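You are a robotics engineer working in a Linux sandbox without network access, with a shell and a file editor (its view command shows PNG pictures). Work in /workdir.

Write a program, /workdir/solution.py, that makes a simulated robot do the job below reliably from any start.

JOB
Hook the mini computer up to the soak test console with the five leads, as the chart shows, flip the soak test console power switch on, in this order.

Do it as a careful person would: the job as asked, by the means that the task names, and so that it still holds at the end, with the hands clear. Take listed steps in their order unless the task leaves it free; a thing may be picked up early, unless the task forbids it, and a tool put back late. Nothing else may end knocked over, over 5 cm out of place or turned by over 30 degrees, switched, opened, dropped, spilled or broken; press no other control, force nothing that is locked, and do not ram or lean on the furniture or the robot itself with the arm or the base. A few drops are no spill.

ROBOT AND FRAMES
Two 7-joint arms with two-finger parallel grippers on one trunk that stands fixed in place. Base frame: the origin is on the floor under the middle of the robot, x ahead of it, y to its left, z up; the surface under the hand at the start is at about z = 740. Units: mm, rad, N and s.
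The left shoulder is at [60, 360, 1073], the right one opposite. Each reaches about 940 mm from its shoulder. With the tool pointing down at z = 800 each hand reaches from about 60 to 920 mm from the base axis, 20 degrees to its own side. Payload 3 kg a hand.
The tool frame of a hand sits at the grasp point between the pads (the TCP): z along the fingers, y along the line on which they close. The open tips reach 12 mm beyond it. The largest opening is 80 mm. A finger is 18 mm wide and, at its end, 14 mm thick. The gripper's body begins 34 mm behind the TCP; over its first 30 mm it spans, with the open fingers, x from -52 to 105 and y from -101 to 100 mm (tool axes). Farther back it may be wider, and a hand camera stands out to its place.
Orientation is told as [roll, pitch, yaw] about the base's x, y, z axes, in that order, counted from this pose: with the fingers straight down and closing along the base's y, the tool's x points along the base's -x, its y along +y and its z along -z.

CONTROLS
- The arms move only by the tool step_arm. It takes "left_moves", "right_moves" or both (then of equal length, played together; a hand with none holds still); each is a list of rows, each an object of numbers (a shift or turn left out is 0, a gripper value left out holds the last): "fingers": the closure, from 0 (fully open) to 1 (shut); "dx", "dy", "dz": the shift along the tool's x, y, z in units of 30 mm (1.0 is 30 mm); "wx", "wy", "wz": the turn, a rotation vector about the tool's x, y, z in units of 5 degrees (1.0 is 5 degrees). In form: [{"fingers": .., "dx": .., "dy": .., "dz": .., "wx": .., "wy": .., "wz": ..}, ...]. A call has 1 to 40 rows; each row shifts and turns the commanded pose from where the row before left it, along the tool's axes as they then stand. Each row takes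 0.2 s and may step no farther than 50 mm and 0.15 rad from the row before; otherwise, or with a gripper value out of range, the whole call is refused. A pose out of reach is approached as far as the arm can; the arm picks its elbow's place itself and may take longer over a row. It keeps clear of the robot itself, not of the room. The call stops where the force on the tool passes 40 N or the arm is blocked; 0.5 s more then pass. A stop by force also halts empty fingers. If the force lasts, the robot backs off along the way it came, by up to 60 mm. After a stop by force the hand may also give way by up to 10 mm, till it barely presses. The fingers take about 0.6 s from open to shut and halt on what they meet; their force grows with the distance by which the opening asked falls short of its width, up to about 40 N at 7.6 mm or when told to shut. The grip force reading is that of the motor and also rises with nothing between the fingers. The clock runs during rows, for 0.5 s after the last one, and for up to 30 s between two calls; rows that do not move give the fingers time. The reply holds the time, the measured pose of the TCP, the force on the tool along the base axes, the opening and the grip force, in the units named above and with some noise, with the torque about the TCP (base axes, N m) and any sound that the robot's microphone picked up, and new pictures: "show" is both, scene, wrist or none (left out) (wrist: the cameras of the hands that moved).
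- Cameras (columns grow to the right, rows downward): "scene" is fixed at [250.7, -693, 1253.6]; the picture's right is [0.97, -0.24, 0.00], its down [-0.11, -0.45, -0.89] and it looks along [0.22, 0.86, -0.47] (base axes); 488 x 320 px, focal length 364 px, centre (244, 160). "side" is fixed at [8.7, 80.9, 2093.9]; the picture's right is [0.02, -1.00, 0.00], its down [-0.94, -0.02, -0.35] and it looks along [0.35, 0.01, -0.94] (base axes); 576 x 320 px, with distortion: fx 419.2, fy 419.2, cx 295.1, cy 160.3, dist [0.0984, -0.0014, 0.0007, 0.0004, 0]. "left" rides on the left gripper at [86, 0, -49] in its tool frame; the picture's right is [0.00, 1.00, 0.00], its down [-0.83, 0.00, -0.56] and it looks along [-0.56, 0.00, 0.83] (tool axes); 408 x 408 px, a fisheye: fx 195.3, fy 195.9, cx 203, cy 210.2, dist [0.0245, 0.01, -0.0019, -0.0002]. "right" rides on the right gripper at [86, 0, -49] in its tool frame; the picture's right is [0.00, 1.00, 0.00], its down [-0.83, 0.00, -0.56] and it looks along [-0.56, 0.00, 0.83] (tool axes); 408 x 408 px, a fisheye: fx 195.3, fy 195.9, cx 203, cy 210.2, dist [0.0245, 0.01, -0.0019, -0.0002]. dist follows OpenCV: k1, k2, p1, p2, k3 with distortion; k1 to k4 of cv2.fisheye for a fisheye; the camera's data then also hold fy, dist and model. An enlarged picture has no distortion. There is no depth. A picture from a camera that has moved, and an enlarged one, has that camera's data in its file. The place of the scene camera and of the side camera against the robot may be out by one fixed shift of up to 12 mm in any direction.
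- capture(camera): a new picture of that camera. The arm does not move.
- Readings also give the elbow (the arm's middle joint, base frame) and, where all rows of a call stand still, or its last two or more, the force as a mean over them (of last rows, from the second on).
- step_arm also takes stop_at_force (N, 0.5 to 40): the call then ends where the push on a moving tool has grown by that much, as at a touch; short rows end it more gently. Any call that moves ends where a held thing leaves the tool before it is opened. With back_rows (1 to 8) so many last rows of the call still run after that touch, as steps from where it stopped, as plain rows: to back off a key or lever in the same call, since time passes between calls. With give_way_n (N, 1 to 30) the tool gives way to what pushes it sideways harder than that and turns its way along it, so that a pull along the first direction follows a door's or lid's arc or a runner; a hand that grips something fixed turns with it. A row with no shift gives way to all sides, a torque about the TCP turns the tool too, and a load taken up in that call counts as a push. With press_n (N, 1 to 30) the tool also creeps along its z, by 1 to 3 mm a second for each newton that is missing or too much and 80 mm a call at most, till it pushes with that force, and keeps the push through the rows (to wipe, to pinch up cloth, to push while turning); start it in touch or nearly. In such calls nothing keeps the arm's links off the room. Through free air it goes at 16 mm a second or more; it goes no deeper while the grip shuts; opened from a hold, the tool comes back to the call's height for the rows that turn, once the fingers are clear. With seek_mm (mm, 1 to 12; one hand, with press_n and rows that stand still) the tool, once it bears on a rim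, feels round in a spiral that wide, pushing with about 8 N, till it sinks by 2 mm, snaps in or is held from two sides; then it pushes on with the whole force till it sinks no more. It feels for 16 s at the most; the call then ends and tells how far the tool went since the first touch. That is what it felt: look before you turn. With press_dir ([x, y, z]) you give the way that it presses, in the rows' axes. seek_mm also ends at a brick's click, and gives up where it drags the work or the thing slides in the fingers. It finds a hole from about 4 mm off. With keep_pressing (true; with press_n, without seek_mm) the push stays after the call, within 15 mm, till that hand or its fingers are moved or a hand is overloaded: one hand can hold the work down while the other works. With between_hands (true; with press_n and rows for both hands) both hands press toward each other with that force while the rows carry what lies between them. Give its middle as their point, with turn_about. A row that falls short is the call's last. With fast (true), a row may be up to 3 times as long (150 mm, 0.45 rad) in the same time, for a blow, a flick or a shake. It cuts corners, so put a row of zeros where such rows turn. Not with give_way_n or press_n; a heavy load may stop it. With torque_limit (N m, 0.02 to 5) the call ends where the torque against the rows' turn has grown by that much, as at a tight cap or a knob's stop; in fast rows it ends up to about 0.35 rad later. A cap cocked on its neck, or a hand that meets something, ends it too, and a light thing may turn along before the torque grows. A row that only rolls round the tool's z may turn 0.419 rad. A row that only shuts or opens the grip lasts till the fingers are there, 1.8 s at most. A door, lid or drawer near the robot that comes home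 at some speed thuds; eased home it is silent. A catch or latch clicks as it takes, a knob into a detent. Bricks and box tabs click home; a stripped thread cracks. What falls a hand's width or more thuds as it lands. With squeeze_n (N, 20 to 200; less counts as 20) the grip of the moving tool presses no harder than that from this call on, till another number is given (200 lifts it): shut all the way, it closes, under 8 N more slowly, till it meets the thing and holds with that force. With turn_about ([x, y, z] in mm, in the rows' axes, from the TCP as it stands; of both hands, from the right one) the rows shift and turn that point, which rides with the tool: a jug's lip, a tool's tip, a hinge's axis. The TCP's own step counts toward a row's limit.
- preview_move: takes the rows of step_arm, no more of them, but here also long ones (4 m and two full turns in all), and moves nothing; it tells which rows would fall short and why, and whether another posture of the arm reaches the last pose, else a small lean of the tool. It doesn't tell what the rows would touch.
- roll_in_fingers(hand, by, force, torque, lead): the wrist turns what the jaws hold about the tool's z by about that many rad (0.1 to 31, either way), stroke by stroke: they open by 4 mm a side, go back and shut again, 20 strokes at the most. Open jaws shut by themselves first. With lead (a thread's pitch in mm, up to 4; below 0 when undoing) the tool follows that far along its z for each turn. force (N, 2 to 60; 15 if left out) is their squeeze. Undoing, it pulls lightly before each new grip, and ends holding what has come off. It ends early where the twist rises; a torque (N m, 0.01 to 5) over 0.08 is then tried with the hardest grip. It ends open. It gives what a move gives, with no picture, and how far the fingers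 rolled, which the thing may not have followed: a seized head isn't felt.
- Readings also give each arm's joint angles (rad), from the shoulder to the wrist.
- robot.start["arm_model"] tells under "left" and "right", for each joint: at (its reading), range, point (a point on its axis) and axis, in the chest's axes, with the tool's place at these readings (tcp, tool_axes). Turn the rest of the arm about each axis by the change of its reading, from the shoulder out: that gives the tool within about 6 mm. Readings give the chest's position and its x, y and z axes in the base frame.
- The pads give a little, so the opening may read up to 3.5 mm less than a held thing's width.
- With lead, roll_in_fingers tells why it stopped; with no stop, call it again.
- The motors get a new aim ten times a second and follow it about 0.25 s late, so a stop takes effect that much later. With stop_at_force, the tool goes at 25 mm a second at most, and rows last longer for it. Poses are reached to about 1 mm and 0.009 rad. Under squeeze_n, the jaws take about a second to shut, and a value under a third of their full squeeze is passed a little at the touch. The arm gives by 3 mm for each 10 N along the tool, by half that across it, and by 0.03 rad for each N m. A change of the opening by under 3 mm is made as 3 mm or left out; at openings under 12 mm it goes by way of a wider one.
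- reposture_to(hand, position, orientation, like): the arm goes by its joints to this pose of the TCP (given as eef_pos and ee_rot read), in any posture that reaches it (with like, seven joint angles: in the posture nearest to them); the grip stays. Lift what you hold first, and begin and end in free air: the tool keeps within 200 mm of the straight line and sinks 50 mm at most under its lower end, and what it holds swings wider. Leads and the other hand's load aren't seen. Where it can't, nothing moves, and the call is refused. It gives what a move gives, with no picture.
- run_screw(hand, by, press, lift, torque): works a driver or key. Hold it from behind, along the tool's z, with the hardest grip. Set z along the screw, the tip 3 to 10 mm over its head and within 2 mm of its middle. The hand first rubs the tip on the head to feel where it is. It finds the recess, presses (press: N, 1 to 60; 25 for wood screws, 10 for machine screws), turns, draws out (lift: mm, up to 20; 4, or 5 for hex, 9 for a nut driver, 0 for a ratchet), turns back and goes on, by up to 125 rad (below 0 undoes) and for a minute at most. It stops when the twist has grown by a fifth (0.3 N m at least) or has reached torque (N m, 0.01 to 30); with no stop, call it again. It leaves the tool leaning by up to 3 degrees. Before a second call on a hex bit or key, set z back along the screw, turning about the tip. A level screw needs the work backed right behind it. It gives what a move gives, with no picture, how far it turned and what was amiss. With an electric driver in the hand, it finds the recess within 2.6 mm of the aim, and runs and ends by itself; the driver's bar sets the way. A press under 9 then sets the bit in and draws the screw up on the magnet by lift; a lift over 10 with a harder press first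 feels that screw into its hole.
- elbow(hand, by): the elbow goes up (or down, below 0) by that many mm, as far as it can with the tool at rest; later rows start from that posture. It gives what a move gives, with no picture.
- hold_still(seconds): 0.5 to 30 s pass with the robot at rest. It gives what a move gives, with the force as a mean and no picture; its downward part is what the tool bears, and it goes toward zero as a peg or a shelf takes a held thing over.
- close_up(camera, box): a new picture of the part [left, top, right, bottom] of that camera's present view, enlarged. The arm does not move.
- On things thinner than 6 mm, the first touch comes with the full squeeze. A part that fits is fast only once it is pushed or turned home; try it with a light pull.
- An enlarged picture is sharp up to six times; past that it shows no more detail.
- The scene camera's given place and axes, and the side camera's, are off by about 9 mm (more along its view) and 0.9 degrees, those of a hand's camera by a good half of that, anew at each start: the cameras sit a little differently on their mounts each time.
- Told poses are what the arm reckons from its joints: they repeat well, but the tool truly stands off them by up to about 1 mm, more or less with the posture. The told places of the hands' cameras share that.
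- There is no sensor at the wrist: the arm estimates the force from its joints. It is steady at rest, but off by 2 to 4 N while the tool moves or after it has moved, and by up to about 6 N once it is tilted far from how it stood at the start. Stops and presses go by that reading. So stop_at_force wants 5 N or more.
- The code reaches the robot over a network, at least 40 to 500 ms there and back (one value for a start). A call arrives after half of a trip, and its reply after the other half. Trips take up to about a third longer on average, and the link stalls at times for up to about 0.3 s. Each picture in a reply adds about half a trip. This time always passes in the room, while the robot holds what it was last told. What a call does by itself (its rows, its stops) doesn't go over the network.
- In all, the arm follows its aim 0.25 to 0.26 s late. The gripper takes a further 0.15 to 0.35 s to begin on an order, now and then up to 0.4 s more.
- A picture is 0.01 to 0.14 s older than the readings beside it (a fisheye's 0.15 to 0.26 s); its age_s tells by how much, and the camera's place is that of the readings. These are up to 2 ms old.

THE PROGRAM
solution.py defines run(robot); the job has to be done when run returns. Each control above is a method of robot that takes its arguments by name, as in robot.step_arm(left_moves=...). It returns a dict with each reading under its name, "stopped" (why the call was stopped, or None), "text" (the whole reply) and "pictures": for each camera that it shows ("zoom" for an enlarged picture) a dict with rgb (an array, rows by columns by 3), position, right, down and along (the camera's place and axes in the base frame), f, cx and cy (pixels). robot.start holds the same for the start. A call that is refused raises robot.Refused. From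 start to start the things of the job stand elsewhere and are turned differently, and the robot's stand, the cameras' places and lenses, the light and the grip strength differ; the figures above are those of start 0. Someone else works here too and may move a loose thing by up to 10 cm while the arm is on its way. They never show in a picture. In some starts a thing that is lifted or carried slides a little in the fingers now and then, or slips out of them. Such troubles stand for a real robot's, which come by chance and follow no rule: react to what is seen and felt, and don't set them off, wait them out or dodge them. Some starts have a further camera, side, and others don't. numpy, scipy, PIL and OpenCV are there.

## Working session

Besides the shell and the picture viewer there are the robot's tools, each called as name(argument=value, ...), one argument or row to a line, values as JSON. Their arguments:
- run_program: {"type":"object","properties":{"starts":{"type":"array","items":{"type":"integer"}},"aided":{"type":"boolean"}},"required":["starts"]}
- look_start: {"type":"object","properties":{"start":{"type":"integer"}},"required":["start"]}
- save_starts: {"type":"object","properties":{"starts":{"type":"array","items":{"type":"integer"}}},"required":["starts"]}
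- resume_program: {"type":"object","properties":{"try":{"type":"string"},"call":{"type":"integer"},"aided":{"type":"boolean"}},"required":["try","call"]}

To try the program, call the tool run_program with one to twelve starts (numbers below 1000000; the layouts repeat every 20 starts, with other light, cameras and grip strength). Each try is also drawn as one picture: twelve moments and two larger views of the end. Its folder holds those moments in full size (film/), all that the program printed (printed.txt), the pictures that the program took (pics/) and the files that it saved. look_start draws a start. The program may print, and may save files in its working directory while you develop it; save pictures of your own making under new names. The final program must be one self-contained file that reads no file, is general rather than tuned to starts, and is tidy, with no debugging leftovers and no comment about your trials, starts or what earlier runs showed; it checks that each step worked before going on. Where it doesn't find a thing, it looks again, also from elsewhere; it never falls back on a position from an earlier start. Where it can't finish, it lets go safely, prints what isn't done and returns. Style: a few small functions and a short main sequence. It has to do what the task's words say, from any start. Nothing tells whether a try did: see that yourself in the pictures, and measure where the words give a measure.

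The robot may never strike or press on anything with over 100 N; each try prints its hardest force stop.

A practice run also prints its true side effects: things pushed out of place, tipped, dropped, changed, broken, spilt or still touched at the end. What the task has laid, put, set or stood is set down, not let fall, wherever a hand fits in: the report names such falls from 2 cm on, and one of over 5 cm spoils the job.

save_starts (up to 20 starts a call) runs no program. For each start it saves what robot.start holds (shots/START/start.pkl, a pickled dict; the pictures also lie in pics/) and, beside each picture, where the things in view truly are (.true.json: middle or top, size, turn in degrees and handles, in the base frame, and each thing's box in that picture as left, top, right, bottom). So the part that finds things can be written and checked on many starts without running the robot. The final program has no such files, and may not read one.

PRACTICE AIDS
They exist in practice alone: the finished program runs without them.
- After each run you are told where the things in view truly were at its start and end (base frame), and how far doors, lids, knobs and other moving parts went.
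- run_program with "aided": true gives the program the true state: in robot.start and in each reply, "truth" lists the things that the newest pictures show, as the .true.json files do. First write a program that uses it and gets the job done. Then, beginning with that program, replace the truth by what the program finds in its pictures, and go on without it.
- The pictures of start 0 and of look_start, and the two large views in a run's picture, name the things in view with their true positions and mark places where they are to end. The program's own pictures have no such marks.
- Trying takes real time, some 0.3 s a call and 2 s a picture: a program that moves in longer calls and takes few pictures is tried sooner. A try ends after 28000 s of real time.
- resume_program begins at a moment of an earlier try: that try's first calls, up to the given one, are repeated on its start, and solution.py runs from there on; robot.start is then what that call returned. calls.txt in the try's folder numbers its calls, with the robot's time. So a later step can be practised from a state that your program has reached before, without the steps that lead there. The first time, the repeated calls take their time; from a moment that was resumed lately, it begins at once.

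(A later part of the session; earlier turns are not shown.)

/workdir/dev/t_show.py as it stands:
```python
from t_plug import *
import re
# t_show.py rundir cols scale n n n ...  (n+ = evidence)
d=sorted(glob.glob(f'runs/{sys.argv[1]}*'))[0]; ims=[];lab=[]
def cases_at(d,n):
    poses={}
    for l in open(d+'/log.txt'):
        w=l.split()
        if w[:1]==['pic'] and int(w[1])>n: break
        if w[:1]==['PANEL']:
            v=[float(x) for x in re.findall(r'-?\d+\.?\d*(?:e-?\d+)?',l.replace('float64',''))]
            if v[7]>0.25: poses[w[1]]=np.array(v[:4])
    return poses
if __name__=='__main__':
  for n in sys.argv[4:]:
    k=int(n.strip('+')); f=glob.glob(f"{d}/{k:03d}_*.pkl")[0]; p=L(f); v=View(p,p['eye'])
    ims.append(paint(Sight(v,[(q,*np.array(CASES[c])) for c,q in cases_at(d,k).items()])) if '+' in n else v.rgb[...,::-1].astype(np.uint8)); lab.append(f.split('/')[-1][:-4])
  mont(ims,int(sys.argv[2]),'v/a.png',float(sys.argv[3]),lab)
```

```bash
cd /workdir; cat src/7_steps.py src/9_main.py
```

```text
# ---------------------------------------------------------------- steps

def nudge(arm, start, *goals):
    """Push toward some stances with the springy outside of a half-open finger and come back; tell how far it got."""
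    arm.travel(start)
    any(arm.slide(goal, step=1.3, stop_at_force=32) for goal in goals)
    reached = np.linalg.norm(arm.read('eef_pos') - start[:3])
    log('  SQUARE', reached, arm.read('contact_force'), arm.read('grip_width'), (arm.reply['stopped'] or '')[45:80])  # dev
    arm.slide(start)
    arm.grip(40)
    return reached


def square(bench, case):
    """Ease the ends of a case back in turn, till both stand against the rail behind it.

    Then the case neither gives way to the plugs nor stands in the way of a hand at the other one.
    """
    pose, (low, high) = bench.cases[case], CASES[case]
    ends = [(high[1] - 45, 0.45), (low[1] + 45, -0.45)][::SIDE[case]]  # each swings about the other's rear corner
    for turn in np.pi / 2, -np.pi / 2:
        outer, inner = ([np.r_[place(pose, [way - 48, left + slant * way, high[2] - 6]), pose[3] + turn, 0]
                         for way in (0, 40, 65)] for left, slant in ends)
        with suppress(NoWay):
            arm, reached = bench.enlist(shifted(outer[0], up=50), *outer, *inner), np.zeros(2)
            arm.grip(40)
            lower(arm, outer[0], 4)
            for _ in range(4):
                before, reached = reached, np.array([nudge(arm, *outer), nudge(arm, *inner)])
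                if (reached < before + 2.5).all():
                    break
            let_go(arm, 135)
            return find_panel(bench, case)


def look_closely(bench, colour):
    """Pose of a loose plug, from a close view by the hand above it."""
    rough = bench.loose[colour]
    bench.arm.open_wide()
    view = bench.arm.look(place(rough, lattice([-60, 25], [-40, 40], [0])))
    pose, score = Sight(view, bench.boxes()).plugs(colour, (rough, (-35, -18), (5, 18)), rough[3])[0]
    log('  hover', colour, local(rough, pose[:3]), pose[3] - rough[3], score, 'truly', truly(view, colour, pose))  # dev
    pose[3] = rough[3] + (pose[3] - rough[3] + np.pi) % (2 * np.pi) - np.pi
    if score < 0.4 or abs(pose[3] - rough[3]) > 0.6:
        raise Trouble(f'the {colour} plug is not where it was seen')
    return pose


def lower(arm, stance, most):
    """Come down gently to a stance; something may stop the hand so far above it at most."""
    if arm.stance[2] - stance[2] < 20 or not arm.slide(shifted(stance, up=15), step=5, stop_at_force=10):
        arm.slide(stance, step=2.5, stop_at_force=6)
    if arm.read('eef_pos')[2] - stance[2] > most:
        raise Trouble('the hand came down on something')


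def take(bench, colour, grip, later):
    """Take a loose plug, with an arm that can go on through later stances; tell the grip that it got."""
    width, stance = PLUGS[colour].width, holding(colour, bench.loose[colour], grip)
    if not bench.fits(colour, bench.loose[colour][None], grip)[0]:
        raise NoWay(f'there is no room for this grip on the {colour} plug')
    arm = bench.enlist(lookout(bench, stance), stance, *later)
    pose = look_closely(bench, colour)
    arm.grip(gape(colour, grip))
    stance = holding(colour, pose, grip)
    bench.balked.append((colour, grip))
    lower(arm, stance, (5 if PLUGS[colour].round else 6) - grip.height)  # the fingertips must reach below its middle
    held = arm.shut(GENTLE)
    log('  held', colour, grip, arm.stance[2] - stance[2], held - width)  # dev
    if not (width - 4 if grip is FIRM else 4) < held < width + 1.5:
        raise Trouble(f'the fingers did not shut on the {colour} plug alone')
    bench.balked.clear()
    return grip._replace(height=grip.height + arm.read('eef_pos')[2] - stance[2], skew=0)


def tighten(arm, colour):
    """Lift a plug clear of the table, where the fingers could jam, and hold it with the whole squeeze."""
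    arm.slide(shifted(arm.stance, up=12), step=4)
    excess = arm.shut(FULL) - PLUGS[colour].width
    log('  firm', colour, excess)  # dev
    if not -4 < excess < (-0.5 if PLUGS[colour].round else 1.5):
        raise Trouble(f'the {colour} plug does not sit squarely in the fingers')


def still_held(arm, colour):
    if arm.read('grip_width') < arm.held - 3:
        raise Trouble(f'the {colour} plug slipped out of the fingers')


def let_go(arm, height=90):
    """Set down what the hand may hold, and rise to a height over the table."""
    if arm.stance[2] < TABLE + height - 5:
        if arm.held is not None and arm.read('grip_width') > 2:
            arm.slide(np.r_[arm.stance[:2], min(TABLE + 12, arm.stance[2]), arm.stance[3:]], step=2.5, stop_at_force=6)
        if arm.held is not None:
            arm.grip(arm.read('grip_width') + 9)
        arm.slide(np.r_[arm.stance[:2], TABLE + height, arm.stance[3:]])


def move(bench, case, colour, attempt, most_covered=1):
    """Draw a plug to a better place."""
    options, places = bench.grips[colour][:40], spots(bench, case, colour, 12 * min(attempt - 1, 2))[:60]
    places = places[covered(bench, colour, places, FIRM.back) <= most_covered] if len(places) else places
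    for spot, grip in product(places[::12], options[attempt % 2:] + options[:attempt % 2]):
        start, end = holding(colour, bench.loose[colour], grip), holding(colour, spot, grip._replace(skew=0))
        if not bench.fits(colour, spot[None], grip._replace(skew=0))[0]:
            continue
        way = carry(bench, case, colour, shifted(start, up=22), shifted(end, up=22))
        with suppress(NoWay):
            grip = take(bench, colour, grip, [*way, end])
            log('  to', local(bench.cases[case], spot[:3]), spot[3], grip)  # dev
            arm = bench.arm
            arm.lead(shifted(arm.stance, up=22), *way)
            still_held(arm, colour)
            arm.slide(shifted(holding(colour, spot, grip), up=1), step=2.5, stop_at_force=6)
            arm.grip(PLUGS[colour].width + 7)
            return let_go(arm)
    raise NoWay(f'there is no place for the {colour} plug')


def stage(bench, case, colour, attempt):
    """Draw a plug to where the table is bare round it."""
    move(bench, case, colour, attempt, 0.015)


def rake(bench, case, colour, attempt):
    """Draw a plug away from the cases with the fingertips."""
    options = rakes(bench, case, colour)
    for stance, length, to_table in options[2 * attempt % max(len(options), 1):][:30]:
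        out, high = -np.sign(length), TABLE + 125 - stance[2]
        above = np.r_[shifted(stance, 68 + 55 * out, 0, high)[:4], -0.3]
        with suppress(NoWay):
            arm = bench.enlist(above, shifted(stance, up=high), stance, shifted(stance, -length))
            log('  rake', local(bench.cases[case], stance[:3]), stance[3:], length, to_table, bench.room([stance], NARROW))  # dev
            stance[:2] += (look_closely(bench, colour) - bench.loose[colour])[:2]
            arm.grip(NARROW)
            arm.travel(shifted(stance, 9 * out, 0, high))
            if arm.slide(shifted(stance, 9 * out, 0, 17), step=4, stop_at_force=10):
                raise Trouble('the hand came down on something')
            if arm.slide(shifted(stance, up=15), step=1.2, stop_at_force=5):
                arm.slide(shifted(arm.stance, out))
            lower(arm, np.r_[arm.stance[:2], stance[2] - 3 * to_table, stance[3:]], 3.5)
            arm.slide(shifted(arm.stance, up=0.6))
            arm.slide(shifted(arm.stance, -length), step=5, stop_at_force=15)
            arm.slide(shifted(arm.stance, -5 * out, 0, 14))
            return let_go(arm)
    raise NoWay(f'the fingers cannot get behind the {colour} plug')


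def shove(bench, case, colour, attempt):
    """Push a plug back along its cable with the fingertips."""
    for start, end in shoves(bench, colour):
        with suppress(NoWay):
            arm = bench.enlist(lookout(bench, start), start, end)
            log('  shove', start, end)  # dev
            arm.grip(NARROW)
            lower(arm, start, 4)
            arm.slide(end + [0, 0, arm.stance[2] - start[2] + 0.5, 0, 0], step=4, stop_at_force=12)
            return let_go(arm)
    raise NoWay(f'the fingers cannot get before the {colour} plug')


def push(arm, force):
    """Push straight ahead, slowly, till the push is so hard; tell whether a plug has snapped in."""
    for length in 35, 25:
        if arm.slide(shifted(arm.stance, length), step=0.9, stop_at_force=force) or arm.heard('snap'):
            break
    log('  pushed', force, local(arm.aim[:4], arm.read('eef_pos')), arm.read('contact_force'), arm.sounds)  # dev
    return arm.heard('snap')


def seat(bench, case, colour):
    """Push the held plug home and let it go, feeling for the hole if need be; tell whether it is out of the hand."""
    arm = bench.arm
    arm.sounds.clear()
    if not (push(arm, 22) or push(arm, 34)):
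        still_held(arm, colour)
        arm.slide(shifted(arm.stance, -2))
        arm.seek()
    if arm.heard('snap') or push(arm, 34):
        bench.seated.add((colour, case))
    elif not arm.slide(shifted(arm.stance, -20), step=1, stop_at_force=10):  # a harder pull would drag the case
        return False
    arm.slide(shifted(arm.stance, 0.15 * min(arm.read('contact_force')[0], 0)))
    arm.grip(arm.read('grip_width') + 5)
    arm.slide(shifted(arm.stance, up=30), step=5)
    arm.travel(shifted(arm.stance, -15, 0, 35))
    return True


def sight_socket(bench, case, colour):
    """How far to the left of its supposed place a socket is seen from the hand that holds its plug before it."""
    arm = bench.arm
    still_held(arm, colour)
    view = arm.look(arm.stance[:3] + lattice([-65, 15], [-22, 22], [0, 12]) @ tool_axes(arm.stance).T)
    seen, score = fit_panel(view, bench.cases[case], 10, [SOCKETS[case][CHART[colour][case]]])
    log('  socket', local(bench.cases[case], seen[:3]), score, 'in hand', truly(view, colour, shifted(arm.stance[:4], *-holding(colour, np.zeros(4), FIRM)[:3])))  # dev
    if score < 0.3:
        raise Trouble(f'the socket for the {colour} plug is not seen')
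    return local(bench.cases[case], seen[:3])[1]


def plug_in(bench, case, colour, attempt):
    """Take a plug and push it into its socket; bring it back if it does not go in."""
    tip, socket = PLUGS[colour].tip, bench.socket(colour, case)
    home = holding(colour, socket, FIRM)
    if case == 'computer' and clearance(hand_points(home, 0), bench.boxes()) < 1:
        square(bench, 'console')
    way = approach(bench, case, holding(colour, bench.loose[colour], FIRM), shifted(home, -tip - 32))
    grip = take(bench, colour, FIRM, [*way, home, shifted(home, up=40)])
    droop = 0.09 * (bench.misses[colour] % 3)  # a plug that lay nose down points low in the fingers
    home = holding(colour, socket, grip._replace(height=grip.height - 26 * droop, tilt=grip.tilt + droop))
    arm = bench.arm
    arm.aim = home  # dev
    tighten(arm, colour)
    arm.lead(*way)
    arm.slide(shifted(home, -tip - 4, sight_socket(bench, case, colour)), step=5, stop_at_force=10)
    if not seat(bench, case, colour):
        bench.misses[colour] += 1
        arm.slide(way[-1], step=3)
        arm.lead(*way[-2::-1])
        raise Trouble(f'the {colour} plug did not go into the {case}')
    del bench.misses[colour]


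def push_on(bench, case, colour, attempt):
    """Take a plug that sticks in its socket and push it home."""
    stance = holding(colour, shifted(bench.socket(colour, case), -4, (0, 2.5, -2.5)[attempt % 3]), FIRM)
    arm = bench.enlist(shifted(stance, -15, 0, 65), stance, shifted(stance, 25))
    arm.aim = stance  # dev
    arm.grip(PLUGS[colour].width + 4)
    arm.travel(shifted(stance, up=25))
    lower(arm, stance, 4)
    for squeeze in GENTLE, FULL:
        arm.shut(squeeze)
    if not seat(bench, case, colour):
        arm.slide(shifted(stance, -60), step=3)
        raise Trouble(f'the {colour} plug did not go home in the {case}')


def advance(bench, case, tried):
    """Look, and do the most urgent step that there is a way for; tell whether there was anything to do."""
    survey(bench, case)
    if not bench.waiting(case):
        return False
    bench.grips = {colour: grips(bench, colour) for colour in bench.loose}
    for step, colour in choices(bench, case, tried):
        log('STEP', step.__name__, colour, case, tried[step, colour], bench.arm.reply['time'])  # dev
        tried[step, colour] += 1
        with suppress(NoWay):
            step(bench, case, colour, tried[step, colour] - 1)
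            bench.balked.clear()
            return True
    bench.balked.clear()
    raise Trouble(f'no way is found to plug the {bench.waiting(case)[0]} lead into the {case}')


def persist(bench, action, *arguments):
    """Do something till it works, letting go and changing arms after each setback."""
    while True:
        try:
            result = action(bench, *arguments)
            bench.shunned = None
            return result
        except Trouble:
            log('TROUBLE', sys.exc_info()[1])  # dev
            bench.setbacks += 1
            if bench.setbacks > PATIENCE:
                raise
            let_go(bench.arm, 135)
            bench.shunned = bench.arm


def hook_up(bench, case):
    """Plug all five leads into a case; tell whether there was anything to do."""
    tried = Counter()
    for _ in range(60):
        if not persist(bench, advance, case, tried):
            return bool(tried)
    raise Trouble(f'the leads would not all go into the {case}')


def rocker(bench):
    """Points that cover the red rocker as it is seen from a set place, in the console's frame."""
    pose = bench.cases['console']
    top = place(pose, SWITCH)
    arm = bench.enlist(poking(top + [0, 0, 60], pose[3], 0.25))
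    arm.open_wide()
    view = arm.look(top + lattice([-35, 35], [-35, 35], [0]))
    rgb, points = plan_of(view, top[2], top[:2] - 35, top[:2] + 35, 3)
    red = local(pose, points[np.nan_to_num(redness(rgb)) > 0.5])
    log('SWITCH', len(red), len(red) and np.percentile(red, 99, axis=0), arm.sounds, [(t['now'], local(pose, t['pivot'])) for t in view.truth or [] if 'switch' in t['name']])  # dev
    if len(red) < 2000:
        raise Trouble('the rocker is not seen')
    return red


def press(bench, point, force):
    """Press down on a point of the console's top with the fingertips; tell whether something clicked."""
    stance = poking(place(bench.cases['console'], point), bench.cases['console'][3], -0.25)
    arm = bench.enlist(shifted(stance, up=60), shifted(stance, up=-14))
    arm.grip(NARROW)
    arm.travel(shifted(stance, up=10))
    arm.sounds.clear()
    arm.slide(shifted(stance, up=-14), step=0.7, stop_at_force=force)
    arm.slide(shifted(stance, up=50))
    return arm.heard('click')


def switch_on(bench):
    """Press the rocker's raised far edge down, and see that its top has tipped away from the camera."""
    off = persist(bench, rocker)
    for force, beyond in (12, 8), (24, 4), (34, 11):
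        edge = [np.percentile(off[:, 0], 99) + beyond, np.median(off[:, 1]), SWITCH[2]]
        clicked = persist(bench, press, edge, force)
        if len(persist(bench, rocker)) < (0.96 if clicked else 0.9) * len(off):
            return
    raise Trouble('the rocker did not go over')


def run(robot):
    bench = Bench(robot)
    try:
        for action, (arm, case) in product((find_case, calibrate), zip(bench.arms, ORDER)):
            action(bench, arm, case)
        for action, case in product((find_panel, square), reversed(ORDER)):
            persist(bench, action, case)
        hook_up(bench, 'computer')
        while hook_up(bench, 'console') and hook_up(bench, 'computer'):
            pass
        switch_on(bench)
    except Trouble as trouble:
        missing = [f'the {colour} lead is not in the {case}' for case in ORDER for colour in bench.waiting(case)]
        print(f'Stopped, as {trouble}. Not done:', ', '.join(missing + ['the console is not switched on']))
    except Exception:  # dev
        import traceback  # dev
        log('TROUBLE CRASH', traceback.format_exc())  # dev
        print('CRASH')  # dev
    with suppress(Trouble):
        let_go(bench.arm, 135)
        if len(bench.cases) == len(CASES):
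            bench.arm.park(bench.obstacles())
    log('END', bench.arm.reply['time'])  # dev
```

```bash
cd /workdir; cat src/3_see.py src/4_leads.py
```

```text
# ---------------------------------------------------------------- seeing

class View:
    """A picture, and where points fall in it."""

    def __init__(self, picture, eye):
        self.picture = picture
        told = np.array([picture['right'], picture['down'], picture['along']]).T
        self.position = picture['position'] + told @ eye[:3]
        self.axes = told @ Rotation.from_rotvec(eye[3:]).as_matrix()
        self.rgb = np.asarray(picture['rgb'], np.float32)
        self.shade = np.log(cv2.GaussianBlur(self.rgb.mean(2), (0, 0), 0.8) + 8)

    def pixels(self, points):
        lens = self.picture
        x, y, z = np.moveaxis((points - self.position) @ self.axes, -1, 0)
        scale = 1 / np.maximum(z, 1)
        if lens.get('model') == 'fisheye':
            radius = np.hypot(x, y) + 1e-9
            angle = np.arctan2(radius, z)
            scale = angle * np.polyval([*lens['dist'][::-1], 1], angle ** 2) / radius
        return np.stack([lens['f'] * x * scale + lens['cx'], lens.get('fy', lens['f']) * y * scale + lens['cy']], -1)

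    def sample(self, image, points):
        """Values of an image of this view at a table of points; NaN outside it."""
        pixels = self.pixels(points).astype(np.float32)
        return cv2.remap(image, pixels, None, cv2.INTER_LINEAR, borderValue=(np.nan,) * 3)

    def contrast(self, points, image=None, most=0.5):
        """How much darker the first half of the points is than the second, pair by pair, for each row."""
        inner, outer = np.split(self.sample(self.shade if image is None else image, points), 2, axis=1)
        return np.nan_to_num(np.tanh((outer - inner) / most)).mean(1)

    def unhidden(self, points):
        """Whether points lie within the lens's circle and clear of the camera's own fingers."""
        rays = (points - self.position) @ self.axes
        return ~behind_hand(*np.moveaxis(rays, -1, 0)) & (rays[..., 2] > 0.47 * np.linalg.norm(rays, axis=-1))


def behind_hand(right, down, along):
    """Whether a hand, wide open, hides what lies this way from its camera."""
    return (down > 0.75 * along) | (down > 0.27 * along) & (abs(right) > 0.3 * along)


def search(score, start, spans, counts, rounds=4):
    """The best of a grid round the start, made finer round by round; and its score."""
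    best, spans, counts = np.array(start, float), np.array(spans, float), np.array(counts)
    for _ in range(rounds):
        grid = best + lattice(*[np.linspace(-s, s, n) for s, n in zip(spans, counts)])
        scores = score(grid)
        best = grid[np.argmax(scores)]
        spans, counts = 2.4 * spans / np.maximum(counts - 1, 1), np.minimum(counts, 7)
    return best, scores.max()


def plan_of(view, height, low, high, scale=1.0):
    """The level plane at a height as seen in a view, rows along x: its colours (NaN where unseen) and points."""
    xs, ys = (np.arange(a, b, 1 / scale) for a, b in zip(low, high))
    points = lattice(xs, ys, [height]).reshape(len(xs), len(ys), 3)
    rgb = view.sample(view.rgb, points)
    rgb[~view.unhidden(points)] = np.nan
    return rgb, points


def find_patch(evidence, points, length, width, rim, headings):
    """Pose and score of the rectangle that best holds the evidence inside and lacks it in a rim round it."""
    pitch = points[1, 0, 0] - points[0, 0, 0]
    reach = np.ceil((np.hypot(length, width) / 2 + 1.5 * rim) / pitch)
    x, y = np.mgrid[-reach:reach + 1, -reach:reach + 1] * pitch
    found = []
    for heading in headings:
        cos, sin = np.cos(heading), np.sin(heading)
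        beyond = np.maximum(abs(cos * x + sin * y) - length / 2, abs(cos * y - sin * x) - width / 2)
        inside, around = beyond < 0, (beyond >= 0) & (beyond < rim)
        scores = cv2.filter2D(np.nan_to_num(evidence).astype(np.float32), -1,
                              inside / inside.sum() - around / around.sum(), borderType=cv2.BORDER_CONSTANT)
        best = np.unravel_index(np.argmax(scores), scores.shape)
        found.append((np.r_[points[best], heading], scores[best]))
    return max(found, key=lambda item: item[1])


def outline(length, width, offsets, disc=False):
    """Points just inside a rectangle's or disc's edge, followed by their partners just outside."""
    if disc:
        angles = np.arange(16) * np.pi / 8
        normals = np.c_[np.cos(angles), np.sin(angles)]
        edge = normals * length / 2
    else:
        share = 0.8 * np.linspace(-1, 1, 6)
        edge = np.vstack([lattice([-1, 1], share), lattice([-1, 1], share)[:, ::-1]])
        normals = edge * (abs(edge) == 1)
        edge = edge * [length / 2, width / 2]
    return np.vstack([edge + side * offset * normals for side in (-1, 1) for offset in offsets])


def pairs(*parts):
    """Several such sets of partners as one."""
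    return np.vstack([np.split(part, 2)[side] for side in (0, 1) for part in parts])


def spot_computer(view):
    """Rough pose of the computer's first socket, from its black top with the yellow sticker."""
    low, high = np.array(CASES['computer'], float)
    rgb, points = plan_of(view, SOCKET_HEIGHT + high[2], (350, -100), (950, 700), 0.5)
    blue = rgb[..., 2] / np.nanpercentile(rgb[..., 2], 70)
    dark = np.clip(2 - 4 * blue, 0, 1) + (rgb[..., 2] < 0.75 * rgb[..., 1])
    top, _ = find_patch(np.minimum(dark, 1), points, *(high - low)[:2], 12, np.radians(np.arange(-30, 31, 3)))
    edge = np.insert(outline(*(high - low)[:2], (3, 6, 10)), 2, 0, axis=1)
    top, score = search(lambda tops: view.contrast(place(tops, edge)), top, (24, 24, 0, 0.1), (13, 13, 1, 9), 3)
    return shifted(top, *-(low + high)[:2] / 2, -high[2]), score


def redness(rgb):
    return np.clip(3 * (rgb[..., 0] - rgb[..., 1:].max(-1)) / (rgb[..., 0] + 30), 0, 1)


def spot_console(view):
    """Rough pose of the console's first socket, from its red rocker, which is wider than any plug."""
    rgb, points = plan_of(view, SOCKET_HEIGHT + SWITCH[2], (400, -400), (800, 150))
    rocker, score = find_patch(redness(rgb), points, 34, 22, 6, [0])
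    return shifted(rocker, *-SWITCH), score


def pad_edges(opening, offsets):
    """Partner points inside and outside the dark finger pads' edges, in the tool frame."""
    near, far = opening / 2, opening / 2 + 9.45
    edges = [(lattice([9], [far], np.linspace(-4, 9, 8)), [0, 1, 0]),
             (lattice([8], np.linspace(near + 1, far - 2, 6), [10]), [0, 0, 1.3]),
             (lattice([-9], np.linspace(near + 1, far - 3, 4), [-6]), [-2, 0, 0])]
    return np.vstack([(edge + side * offset * np.array(normal)) * [1, finger, 1] for side in (-1, 1)
                      for offset in offsets for edge, normal in edges for finger in (-1, 1)])


def fit_eye(view, stance, opening):
    """How far the camera sits off its told place, from where it sees the pads; and the score."""
    def score(shifts, offsets):
        pads = stance[:3] + pad_edges(opening, offsets) @ tool_axes(stance).T
        return view.contrast(pads - (shifts @ view.axes.T)[:, None], most=1.0)

    rough, _ = search(lambda shifts: score(shifts, (0.7, 1.5)), (0, 0, 0), (14, 16, 16), (21, 25, 17), 2)
    return search(lambda shifts: score(shifts, (0.2, 0.4)), rough, (1.5, 1.5, 3), (11, 11, 13))


def socket_edges(sockets, offsets):
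    """Partner points inside and outside sockets, from the panel's first socket."""
    return pairs(*[np.insert(outline(s.width, s.height, offsets, s.round) - [s.along, 0], 0, 0, axis=1)
                   for s in sockets])


def fit_panel(view, pose, reach, free, filled=()):
    """Pose and score of a panel within reach (mm) of a pose, by its free sockets and the plugs in the filled ones.

    A filled one is given as the socket, its plug, and how much of that plug's colour the pixels show.
    """
    middle = np.array([0, np.mean([socket.along for socket in free + [item[0] for item in filled]]), 0])

    def score(poses, offsets):
        total = len(free) * view.contrast(place(poses, socket_edges(free, offsets) + middle))
        for socket, plug, shows in filled:
            edge = outline(plug.body + 7, plug.width, (2,)) - [plug.body / 2, socket.along]
            total += view.contrast(place(poses, np.insert(edge, 2, 0, axis=1) + middle), -shows, 1.0)
        return total / (len(free) + len(filled))

    count = int(reach) // 2 * 2 + 1
    rough, _ = search(lambda poses: score(poses, (1.8,)), shifted(pose, *-middle),
                      (reach / 2, reach, 0, reach / 400), (count // 2 + 1, count, 1, 9), 2)
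    best, quality = search(lambda poses: score(poses, (0.4, 0.9)), rough, (3.5, 1, 3, 0.012), (15, 5, 13, 5))
    log('  fit z', best[2])  # dev
    best[2] = SOCKET_HEIGHT
    return shifted(best, *middle), quality


def relative_to_table(rgb, hidden):
    """The colours of a picture as shares of those of the bare table nearby."""
    shares = rgb / np.percentile(rgb[hidden == hidden.min()], 78, axis=0)
    bare = np.float32(~hidden & (shares.max(2) > 0.4) & (np.ptp(shares, axis=2) < 0.22))[::4, ::4, None].repeat(3, 2)
    nearby = (cv2.blur(bare * rgb[::4, ::4], (31, 31)) + 0.1) / (cv2.blur(bare, (31, 31)) + 0.001)
    table = cv2.medianBlur(np.where(bare, rgb[::4, ::4], nearby).astype(np.uint8), 31)
    return cv2.GaussianBlur(rgb, (0, 0), 0.6) / (cv2.resize(table, hidden.shape) + 1.0)


class Sight:
    """The leads in a view: how much of each one's colour the pixels show."""

    def __init__(self, view, solids):
        self.view = view
        size = len(view.rgb)
        rows, columns = np.mgrid[:size, :size]
        hidden = np.uint8(behind_hand(columns - view.picture['cx'], rows - view.picture['cy'], view.picture['f']))
        for pose, low, high in solids:
            points = place(pose, brick(low - [2, 3, 0], high + 3))
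            points = points[(points - view.position) @ view.axes[:, 2] > 30]
            if len(points):
                cv2.fillConvexPoly(hidden, cv2.convexHull(view.pixels(points).astype(np.int32)), 1)
        ratio = relative_to_table(view.rgb, hidden > 0)
        tint = ratio - ratio.mean(2, keepdims=True)
        hues = np.array([hue - np.mean(hue) for hue in HUES.values()])
        strength = np.linalg.norm(hues, axis=1)
        along = tint @ hues.T / strength
        scale = view.picture['f'] / (view.position[2] - TABLE)
        deep = cv2.erode(hidden, np.ones((int(20 * scale),) * 2))
        shares = along / strength * (along >= along.max(2, keepdims=True)) * (1 - deep[..., None])
        shares = np.clip(shares / np.clip(0.7 * np.percentile(shares, 99.93, axis=(0, 1)), 0.38, 0.7) - 0.1, 0, 1)
        pale = np.clip(2 - 5 * np.linalg.norm(tint, axis=2) / (ratio.mean(2) + 0.15), 0, 1)
        dark = np.clip(2 - 2.8 * ratio.max(2), 0, 1) * pale * (1 - hidden)
        shows = dict(zip(HUES, np.moveaxis(shares, 2, 0)), hidden=hidden,
                     black=cv2.morphologyEx(dark, cv2.MORPH_TOPHAT, np.ones((int(36 * scale),) * 2)))
        self.shows = {name: image.astype(np.float32) for name, image in shows.items()}

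    def at(self, colour, points):
        """How much of a colour is seen at a table of points."""
        return np.nan_to_num(self.view.sample(self.shows[colour], points), nan=colour == 'hidden')

    def rays(self, colour, poses, start, turns):
        """For each pose and turn, how much of a colour lies on a short ray from a point ahead of the pose."""
        rays = np.c_[np.cos(turns), np.sin(turns), 0 * turns][:, None] * np.arange(4, 21, 4)[:, None] + [start, 0, -2]
        return self.at(colour, place(poses, rays.reshape(-1, 3))).reshape(-1, len(turns), 5).mean(2)

    def match(self, colour, middles):
        """How well a plug's body, with its middle at each pose, fills its outline and has a cable behind it."""
        plug, fan = PLUGS[colour], np.linspace(-0.45, 0.45, 7)
        edge = outline(plug.body, plug.width, (0.6, 1.6, 3))
        rise = plug.height * (0.25 if plug.round else 0.45)
        seen = np.min([self.at(colour, place(middles, np.insert(edge, 2, z, axis=1))) for z in (-rise, rise)], axis=0)
        rear, front, right, left = np.subtract(*np.split(seen, 2, axis=1)).reshape(-1, 3, 4, 6).mean((1, 3)).T
        behind = self.rays(colour, middles, -plug.body / 2 - 3, np.pi + fan).max(1)
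        ahead = self.rays(colour, middles, plug.body / 2 + 3, fan).max(1)
        return 0.5 * np.minimum(left, right) + 0.1 * (left + right + rear + behind - ahead) + 0.2 * front

    def plugs(self, colour, area, heading):
        """Poses and scores of the best likenesses of a plug in an area (pose, low, high), given its likely heading."""
        def rate(middles):
            return self.match(colour, middles) - 0.12 * np.maximum(0.5 - np.cos(middles[:, 3] - heading), 0)

        plug, (pose, low, high) = PLUGS[colour], area
        spots = place(pose, lattice(np.arange(low[0], high[0], 3), np.arange(low[1], high[1], 3), [0]))
        spots[:, 2] = TABLE + plug.height / 2
        fill = self.at(colour, spots[:, None] + lattice([-4, 0, 4], [-4, 0, 4], [0])).mean(1)
        middles = lattice(np.argsort(-fill)[:250], np.arange(24) * np.pi / 12)
        middles = np.c_[spots[middles[:, 0].astype(int)], middles[:, 1]]
        scores, found = rate(middles), []
        while len(found) < 3 and len(scores):
            middle, score = search(rate, middles[np.argmax(scores)], (3, 3, 0, 0.25), (7, 7, 1, 7), 3)
            middle[3] = (middle[3] + np.pi) % (2 * np.pi) - np.pi
            found.append((shifted(middle, plug.body / 2), score))
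            elsewhere = np.linalg.norm((middles - middle)[:, :2], axis=1) > 25
            middles, scores = middles[elsewhere], scores[elsewhere]
        return sorted(found, key=lambda item: -item[1])

    def cable(self, colour, plug):
        """Points along the cable behind a plug, as far as it can be followed."""
        poses, fan = [shifted(plug, -PLUGS[colour].body - 6)], np.linspace(-0.6, 0.6, 13)
        seen = 1
        while len(poses) < min(seen + 4, 25):
            scores = self.rays(colour, poses[-1][None], 0, np.pi + fan)[0] - 0.1 * abs(fan)
            poses.append(shifted(poses[-1] + [0, 0, 0, fan[np.argmax(scores)]], -8))
            seen = len(poses) if scores.max() > 0.12 else seen
        return np.array(poses)[:seen, :3]

    def clutter(self, colour, poses, ground):
        """For each pose of a plug, the share of some ground (x and y from it) that other leads cover or that is unseen."""
        points = place(poses, np.insert(ground, 2, 2 - PLUGS[colour].height / 2, axis=1))
        return np.max([self.at(other, points) for other in self.shows if other != colour], axis=0).mean(1)
```

```bash
cd /workdir; cat src/5_bench.py; cat dev/resume.py; cat dev/build.sh; cat dev/ed.py; cat dev/sm.py
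```

```text
# ---------------------------------------------------------------- the bench

class Bench:
    """The two arms, and what is known of the things on the table."""

    def __init__(self, robot):
        left, right = self.arms = Arm(robot, 'left'), Arm(robot, 'right')
        left.other, right.other = right, left
        self.arm = left       # the one at work
        self.shunned = None   # the one that has just failed
        self.setbacks = 0
        self.cases = {}       # the poses of their first sockets
        self.seated = set()   # (colour, case)
        self.sight = None     # the latest survey
        self.edge = {}        # for each case, how far before it the table is known to reach
        self.loose = {}       # the poses of the plugs that it shows, by colour
        self.grips = {}       # the light grips that they can be taken with
        self.balked = []      # (colour, grip) that failed since the last step that worked
        self.misses = Counter()  # how often each lead has missed its socket
        self.ajar = None      # the colour of a plug that sticks in its socket without being home

    def socket(self, colour, case):
        """Pose of the socket that the chart gives to a lead."""
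        return shifted(self.cases[case], left=-SOCKETS[case][CHART[colour][case]].along)

    def waiting(self, case):
        """The leads still to be plugged into a case, in their order."""
        return [colour for colour in ORDER[case] if (colour, case) not in self.seated]

    def boxes(self):
        return [(pose, *np.array(CASES[case])) for case, pose in self.cases.items()]

    def solids(self):
        """The cases, the plugs in them and the rocker."""
        plugs = [(self.socket(*plug), np.array([-48, -9, -42]), np.array([0, 9, 4])) for plug in self.seated]
        return self.boxes() + plugs + [(self.cases['console'], SWITCH - [12, 10, 12], SWITCH + [18, 10, 2])]

    def neighbours(self, colour):
        """The other loose plugs, and the sleeves behind them."""
        others = [(other, pose) for other, pose in self.loose.items() if other != colour]
        return ([(pose, *extent(other)) for other, pose in others]
                + [(shifted(pose, -PLUGS[other].body), *SLEEVE) for other, pose in others])

    def obstacles(self):
        """What a swinging arm keeps off: also the table with the leads, and the chart behind the cases."""
        return self.solids() + [(np.zeros(4), np.full(3, -2000), np.array([2000, 2000, TABLE + 25])),
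                                (self.cases['console'], np.array([200, -600, 0]), np.array([500, 700, 330]))]

    def room(self, stances, opening):
        """How far a hand keeps from the cases and the plugs in them on its way through stances."""
        way = [stances[0]] + route(stances, 15, 0.15)
        return clearance(np.vstack([hand_points(stance, opening) for stance in way]), self.solids())

    def fits(self, colour, poses, grip):
        """For each pose of a plug, whether a hand can take it there with a grip."""
        hand = place(poses, hand_points(holding(colour, np.zeros(4), grip), gape(colour, grip)))
        return (clearance(hand, self.solids()) > 3) & (clearance(hand, self.neighbours(colour)) > 0.5)

    def enlist(self, *stances):
        """Park one arm and send the other, the one that has more room for all these stances, to the first."""
        offers = []
        for arm in sorted(self.arms, key=lambda arm: arm is not self.arm):
            goals, slack = arm.postures(*stances)
            if len(goals):
                offers.append((min(slack.max(), 0.3) + 0.1 * (arm is self.arm) - (arm is self.shunned), arm, goals))
                log('  offer', arm.side, slack.max())  # dev
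                if offers[-1][0] > 0.3:
                    break
        if not offers:
            raise NoWay('neither arm reaches there')
        _, self.arm, goals = max(offers, key=lambda offer: offer[0])
        self.arm.other.park(self.obstacles())
        self.arm.swing(self.obstacles(), stances[0], goals)
        return self.arm


def extent(colour):
    """Lowest and highest corner of a plug, from its pose."""
    plug = PLUGS[colour]
    return np.array([[-plug.body, -plug.width / 2, -plug.height / 2], [plug.tip / 2, plug.width / 2, plug.height / 2]])


def find_case(bench, arm, case):
    """Find a case roughly from where a hand stands high above it, or else from other places at that height."""
    start = arm.stance
    arm.open_wide()
    for aside in (0, 50, -50):
        arm.slide(shifted(start, -abs(aside), aside))
        pose, score = (spot_computer if case == 'computer' else spot_console)(arm.look())
        log('SPOT', case, pose, score)  # dev
        if score > 0.25:
            bench.cases[case] = pose
            return
    raise Trouble(f'the {case} is not seen')


def calibrate(bench, arm, case):
    """Find how the hand's camera truly sits, from its view of the pads against the bare table."""
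    bench.arm = arm
    for beyond in (145, 190, 240):
        end = CASES[case][SIDE[case] > 0][1]
        stance = np.r_[place(bench.cases[case], [-10, end + SIDE[case] * beyond, 50]), 0, -0.35]
        arm.swing(bench.obstacles(), stance, arm.postures(stance)[0])
        opening = arm.grip(36)
        view = arm.look(stance[:3] + lattice([-9, 9], [-36, 36], [-6, 12]) @ tool_axes(stance).T)
        shift, score = fit_eye(view, arm.measured(), opening)
        log('EYE', arm.side, shift, score)  # dev
        if score > 0.3:
            arm.eye[:3] = shift
            return arm.park(bench.obstacles())
    raise Trouble(f'the {arm.side} camera does not see its fingers')


def overlook(bench, case, left=0):
    """Bring a hand, open, to where it sees a case's panel and the table before it."""
    stance = np.r_[place(bench.cases[case], [-103, left - 100 + 40 * SIDE[case], 200]), 0, -0.2]
    arm = bench.arm if np.linalg.norm((bench.arm.stance - stance) * [1, 1, 1, 500, 500]) < 25 else bench.enlist(stance)
    arm.open_wide()
    return arm


def read_panel(bench, case, view):
    """Bring a case's pose and the plugs in it up to date by a view of its panel; tell whether that shows it."""
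    sight = Sight(view, [])
    filled = {colour: SOCKETS[case][CHART[colour][case]] for colour, where in bench.seated if where == case}
    free = [socket for socket in SOCKETS[case].values() if socket not in filled.values()]
    pose, score = fit_panel(view, bench.cases[case], 50, free,
                            [(socket, PLUGS[colour], sight.shows[colour]) for colour, socket in filled.items()])
    log('PANEL', case, pose, 'moved', local(bench.cases[case], pose[:3]), score, bench.arm.side)  # dev
    if score < 0.35:
        return False
    bench.cases[case] = pose
    bench.ajar = None
    for colour, plug in PLUGS.items():
        top = place(bench.socket(colour, case), lattice([-26, -20, -14], [-3, 0, 3], [plug.height / 2]))[None]
        shows, hidden = sight.at(colour, top).mean(), sight.at('hidden', top).mean()
        log('  seated' if colour in filled else '  empty', colour, float(shows), float(hidden))  # dev
        if colour in filled and shows + hidden < 0.25:
            bench.seated.remove((colour, case))
        elif colour not in filled and shows > 0.6:
            bench.ajar = colour
    return True


def find_panel(bench, case):
    """Look at a case's panel; if it is not where it was, look for the case from higher up."""
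    for ahead in (0, 40, -40):
        view = overlook(bench, case).look(place(bench.cases[case], lattice([-45, 10], [45, -240], [0])))
        if read_panel(bench, case, view):
            return
        find_case(bench, bench.enlist(np.r_[place(bench.cases[case], [ahead, -100, 320]), 0, 0]), case)
    raise Trouble(f'the sockets of the {case} are not found')


def this_end(bench, case, found):
    """Of some likenesses of a plug, those that can be the lead's end for a case: the likeliest first."""
    others = [box for box in bench.boxes() if box[0] is not bench.cases[case]]
    found = [(plug, score) for plug, score in found if clearance(place(plug, [[9, 0, 0]]), others) > 0]
    if case == 'console':
        return found
    found = [(plug, score) for plug, score in found
             if np.sin(plug[3]) > -0.5 or local(bench.cases[case], plug[:3])[1] > -265]
    return sorted((item for item in found if item[1] > 0.7 * found[0][1]), key=lambda item: -item[0][1])


def survey(bench, case):
    """Look at a case and find the loose plugs that belong to it, from other places too if one is missing."""
    find_panel(bench, case)
    bench.loose, pose, side = {}, bench.cases[case], SIDE[case]
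    scores = dict.fromkeys(bench.waiting(case), 0.25)
    for left in (0, 130 * side, -160 * side):
        missing = [colour for colour, score in scores.items() if score < 0.4]
        if not missing:
            break
        middle = left - 100 + 40 * side
        area = pose, (-265, middle - 250), (50, middle + 250)
        view = overlook(bench, case, left).look(place(pose, lattice([-250, 0], [middle - 230, middle + 230], [-40])))
        sight = Sight(view, bench.boxes())
        bench.sight = bench.sight if left else sight
        for colour in missing:
            found = sight.plugs(colour, area, 1.2 * side)
            log('  seen', colour, *[np.r_[local(pose, plug[:3])[:2], plug[3], score] for plug, score in found], truly(view, colour, found[0][0]))  # dev
            found = this_end(bench, case, found)
            if found and found[0][1] > scores[colour]:
                bench.loose[colour], scores[colour] = found[0]
    bench.edge.setdefault(case, max([150] + [-local(pose, plug[:3])[0] for plug in bench.loose.values()]))


def truly(view, colour, pose):  # dev
    found = [shifted(np.r_[t['centre'], np.radians(t['yaw'] + 90)], t['size'][2] / 2 - PLUGS[colour].tip) for t in view.truth or [] if t['name'].startswith(colour) and 'plug' in t['name']]  # dev
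    return min([np.r_[local(pose, t[:3]), (t[3] - pose[3] + np.pi) % (2 * np.pi) - np.pi] for t in found], key=np.linalg.norm, default=None)  # dev


# resume.py <rundir name> <pic> [body.py]: builds solution.py that goes on after that picture; prints the call number
import sys,re,pickle,glob,numpy as np,subprocess,json,os
run,pic=sys.argv[1],int(sys.argv[2]); d='/workdir/runs/'+run; start=re.search(r'start(\d+)',run).group(1)
def nums(s): return [float(x) for x in re.findall(r'-?\d+\.?\d*(?:e-?\d+)?',s.replace('float64',''))]
S=pickle.load(open(f'/workdir/shots/{start}/start.pkl','rb'))
conv=lambda v: v.tolist() if isinstance(v,np.ndarray) else {k:conv(x) for k,x in v.items()} if isinstance(v,dict) else v
base={'arm_model':conv(S['arm_model']),'chest position':conv(np.array(S['chest position']))}
lens={s:{k:conv(v) for k,v in S['pictures'][s].items() if k!='rgb'} for s in ('left','right')}
cases={};eyes={};seated=[];loose={};step=None;edge={}
for l in open(d+'/log.txt'):
    w=l.split()
    if not w: continue
    if w[0]=='pic' and int(w[1])>pic: break
    if w[0]=='pic': at=int(w[1])
    if w[0]=='EYE': eyes[w[1]]=nums(l)[:3]
    if w[0]=='PANEL' and nums(l)[7]>0.35: cases[w[1]]=nums(l)[:4]
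    if w[0]=='STEP': step=(w[2],w[3])
    if w[0] in 'lr' and 'snap' in l and at<pic: seated.append(step)
f=sorted(glob.glob(f'{d}/{pic:03d}_*.pkl'))[0]; side=os.path.basename(f).split('_')[1]
call=[l.split()[0] for l in open(d+'/calls.txt') if l.split()[-1] in('close_up','capture')][pic-1]
main=open('/workdir/src/9_main.py').read()
body=open(sys.argv[3]).read() if len(sys.argv)>3 else '''
def body(bench):
    hook_up(bench, 'computer') if bench.waiting('computer') else None
    hook_up(bench, 'console')
'''
open('/tmp/main_resume.py','w').write(f'''
{body}

def run(robot):
    robot.start = dict(robot.hold_still(seconds=0.5), **{base!r})
    robot.start['pictures'] = {{s: dict(v, rgb=np.zeros((408, 408, 3), np.uint8)) for s, v in {lens!r}.items()}}
    global spot_computer, spot_console
    kept = spot_computer, spot_console
    spot_computer = spot_console = lambda view: [None]
    bench = Bench(robot)
    spot_computer, spot_console = kept
    bench.cases = {{k: np.array(v) for k, v in {dict(sorted(cases.items()))!r}.items()}}
    bench.seated = set({seated!r})
    for arm in bench.arms:
        arm.eye[:3] = {eyes!r}[arm.side]
        log('EYE', arm.side, arm.eye[:3], 1.0)
    for case, pose in bench.cases.items():
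        log('PANEL', case, pose, 'moved', np.zeros(3), 1.0, 'left')
    bench.arm = bench.arms[{side!r} == 'right']
    try:
        body(bench)
    except Exception:
        import traceback
        log('TROUBLE CRASH', traceback.format_exc())
        print('CRASH')
    log('END', bench.arm.reply['time'])
''')
subprocess.run(['bash','/workdir/dev/build.sh','/tmp/main_resume.py'])
print('call',call,'seated',seated,side)
#!/bin/bash
# build.sh [main file]: dev build -> solution.py
cd /workdir; cat src/[1-8]_*.py ${1:-src/9_main.py} > solution.py; python -m pyflakes solution.py 2>/dev/null; python -c "import ast;ast.parse(open('/workdir/solution.py').read())"
def sub(path, *pairs):
    s = open('/workdir/src/' + path).read()
    for a, b in zip(pairs[::2], pairs[1::2]):
        assert s.count(a) == 1, (path, s.count(a), a)
        s = s.replace(a, b)
    open('/workdir/src/' + path, 'w').write(s)
# sm.py runprefix : one line of steps per try + anomalies
import sys,glob,re,numpy as np
def nums(s): return [float(x) for x in re.findall(r'-?\d+\.?\d*(?:e-?\d+)?',s)]
for d in sorted(glob.glob(f'/workdir/runs/{sys.argv[1]}*')):
    out=[];pic=0;notes=[]
    for l in open(d+'/log.txt'):
        l=re.sub(' +',' ',l).replace('np.float64','').strip(); w=l.split()
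        if not w: continue
        if w[0]=='pic': pic=w[1]
        elif w[0]=='STEP': out.append(('|' if w[3]=='console' and w[1]!='square' and not any('|' in o for o in out) else '')+{'square':'Q','shove':'V','push_on':'O'}.get(w[1],w[1][0].upper())+w[2][:3])
        elif w[0]=='TROUBLE': out.append('!'); notes.append(f'{pic}:{l[8:110]}')
        elif w[0]=='REFUSED': notes.append(f'{pic}:refused')
        elif w[0]=='SEEK': out.append('~')
        elif w[0]=='END': out.append('END '+w[1])
        elif w[0]=='EYE' and nums(l)[-1]<0.5: notes.append(l)
        elif w[0]=='PANEL' and (nums(l)[-1]<0.45 or int(pic)>5 and max(map(abs,nums(l)[4:7]))>28): notes.append(f'{pic}:panel {nums(l)[4:]}')
        elif w[0]=='seated' and sum(nums(l))<0.6: notes.append(f'{pic}:{l}')
        elif w[0]=='hover':
            n=nums(l)
            if n[4]<0.5 or len(n)>8 and (abs(n[5])>4 or abs(n[6])>4 or abs(n[8])>0.12): notes.append(f'{pic}:{l}')
        elif w[0]=='seen':
            n=nums(l)
            if n[3]<0.45 or len(n)>15 and (np.hypot(*n[12:14])>10 or abs(n[15])>0.3): notes.append(f'{pic}:seen {w[1]} {n[:4]} {n[12:14]}')
        elif w[0]=='socket':
            n=nums(l)
            if n[3]<0.5 or len(n)>6 and (abs(n[4])>4 or abs(n[6])>2): notes.append(f'{pic}:{l}')
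        elif w[0]=='SWITCH': out.append('sw')
        if w[0] in 'lr' and ('pop' in l or 'thud' in l): notes.append(f'{pic}:'+l[l.index('[\'heard'):])
    print(d.split('/')[-1],' '.join(out)[:520], out[-1] if len(' '.join(out))>520 else '')
    for n in notes[:int(sys.argv[2]) if len(sys.argv)>2 else 12]: print('    ',n[:130])
```

```bash
cd /workdir; grep -n "pic 7[0-9] \|seen\|PANEL\|STEP\|TROUBLE" runs/055_start210/log.txt | sed -n '/pic 70 /,$p' | head -30 | cut -c1-220; echo; grep -n "seen\|hover\|STEP\|TROUBLE" runs/055_start192/log.txt | grep -B3 "not where" | head -24 | cut -c1-240; python dev/t_show.py 055_start210 2 1 71 72
```

```text
1102:  pic 70 hover_green
1122:  pic 71 panel
1124:PANEL console [499.17  78.58 782.    -0.  ] moved [-0.01 -0.    0.  ] 0.6075231 left
1130:  pic 72 survey
1131:  seen yellow [  -7.02 -177.99   -1.6     0.67] [ -3.72 -66.7   -1.05   0.14] [ -16.41 -106.42   -1.83    0.12] [-2.88 -0.34  1.5   0.05]
1132:  seen blue [-197.75 -176.23   -1.56    0.84] [-203.11   63.79   -2.07    0.18] [-210.48 -116.25   -1.87    0.17] [-1.4   1.08  0.    0.04]
1133:  seen green [-174.33 -212.54   -1.83    0.76] [-125.8   -45.2    -1.6     0.29] [-163.78 -119.16   -2.08    0.28] [-1.87  0.4  -0.5   0.  ]
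1134:STEP rake yellow console 0 912.1
1135:STEP shove yellow console 0 912.1
1136:STEP rake yellow console 1 912.1
1137:TROUBLE no way is found to plug the yellow lead into the console
1138:  pic 73 panel
1140:PANEL console [499.25  78.58 782.    -0.  ] moved [0.08 0.   0.  ] 0.60891396 left
1146:  pic 74 survey
1147:  seen yellow [  -7.02 -177.99   -1.6     0.67] [-64.49 -13.71  -0.53   0.12] [ -16.41 -108.02   -1.83    0.12] [-2.88 -0.42  1.5   0.05]
1148:  seen blue [-197.9  -176.39   -1.56    0.84] [-203.69   63.21   -2.09    0.19] [-209.36 -120.07   -1.85    0.17] [-1.56  1.17  0.    0.04]
1149:  seen green [-174.24 -212.66   -1.82    0.77] [-125.87  -45.31   -1.6     0.29] [-164.53 -123.78   -2.06    0.29] [-1.94  0.23 -0.5  -0.01]
1150:STEP rake yellow console 2 912.1
1151:STEP shove yellow console 1 912.1
1152:STEP rake yellow console 3 912.1
1153:TROUBLE no way is found to plug the yellow lead into the console
1154:  pic 75 panel
1156:PANEL console [499.13  78.58 782.    -0.  ] moved [-0.12 -0.    0.  ] 0.6090054 left
1162:  pic 76 survey
1163:  seen yellow [  -6.83 -178.     -1.59    0.67] [ -3.72 -66.7   -1.05   0.14] [ -16.6  -105.33   -1.85    0.12] [-2.89 -0.45  1.5   0.04]
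1164:  seen blue [-197.74 -176.39   -1.56    0.84] [-202.95   63.79   -2.07    0.18] [-210.32 -116.21   -1.87    0.17] [-1.56  1.13  0.    0.04]
1165:  seen green [-174.33 -212.7    -1.83    0.77] [-125.8   -45.52   -1.6     0.29] [-165.33 -127.76   -2.07    0.28] [-2.04  0.4  -0.5   0.  ]
1166:STEP rake yellow console 4 912.1
1167:STEP shove yellow console 2 912.1
1168:STEP rake yellow console 5 912.1

1444:STEP plug_in black console 0 1292.9
1454:  pic 90 hover_black
1455:  hover black [ -3.53 -14.09   0.  ] -0.81 0.74 truly [ 0.9  -0.3   0.5   0.02]
1456:TROUBLE the black plug is not where it was seen
--
1486:STEP stage black console 1 1317.0
1493:  pic 93 hover_black
1494:  hover black [ -6.08 -18.26   0.  ] -0.79 0.83 truly [ 0.19 -0.27  0.5   0.  ]
1495:TROUBLE the black plug is not where it was seen
--
1524:STEP plug_in black console 1 1337.0
1534:  pic 96 hover_black
1535:  hover black [ -3.06 -12.45   0.  ] -0.7 0.77 truly [ 0.72 -1.24  0.5  -0.04]
1536:TROUBLE the black plug is not where it was seen
--
1565:STEP stage black console 2 1359.2
1572:  pic 99 hover_black
1573:  hover black [ -6.81 -17.18   0.  ] -0.78 0.85 truly [ 0.61 -0.57  0.5   0.  ]
1574:TROUBLE the black plug is not where it was seen
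--
1603:STEP move black console 0 1380.5
1614:  pic 102 hover_black
1615:  hover black [ -2.42 -14.54   0.  ] -0.77 0.77 truly [ 0.31 -0.65  0.5  -0.02]
1616:TROUBLE the black plug is not where it was seen
```

save_starts(
  starts=[210],
)

```text
shots/210: start.pkl, pics/000_scene.true.json, pics/000_right.true.json, pics/000_left.true.json, pics/000_side.true.json
```

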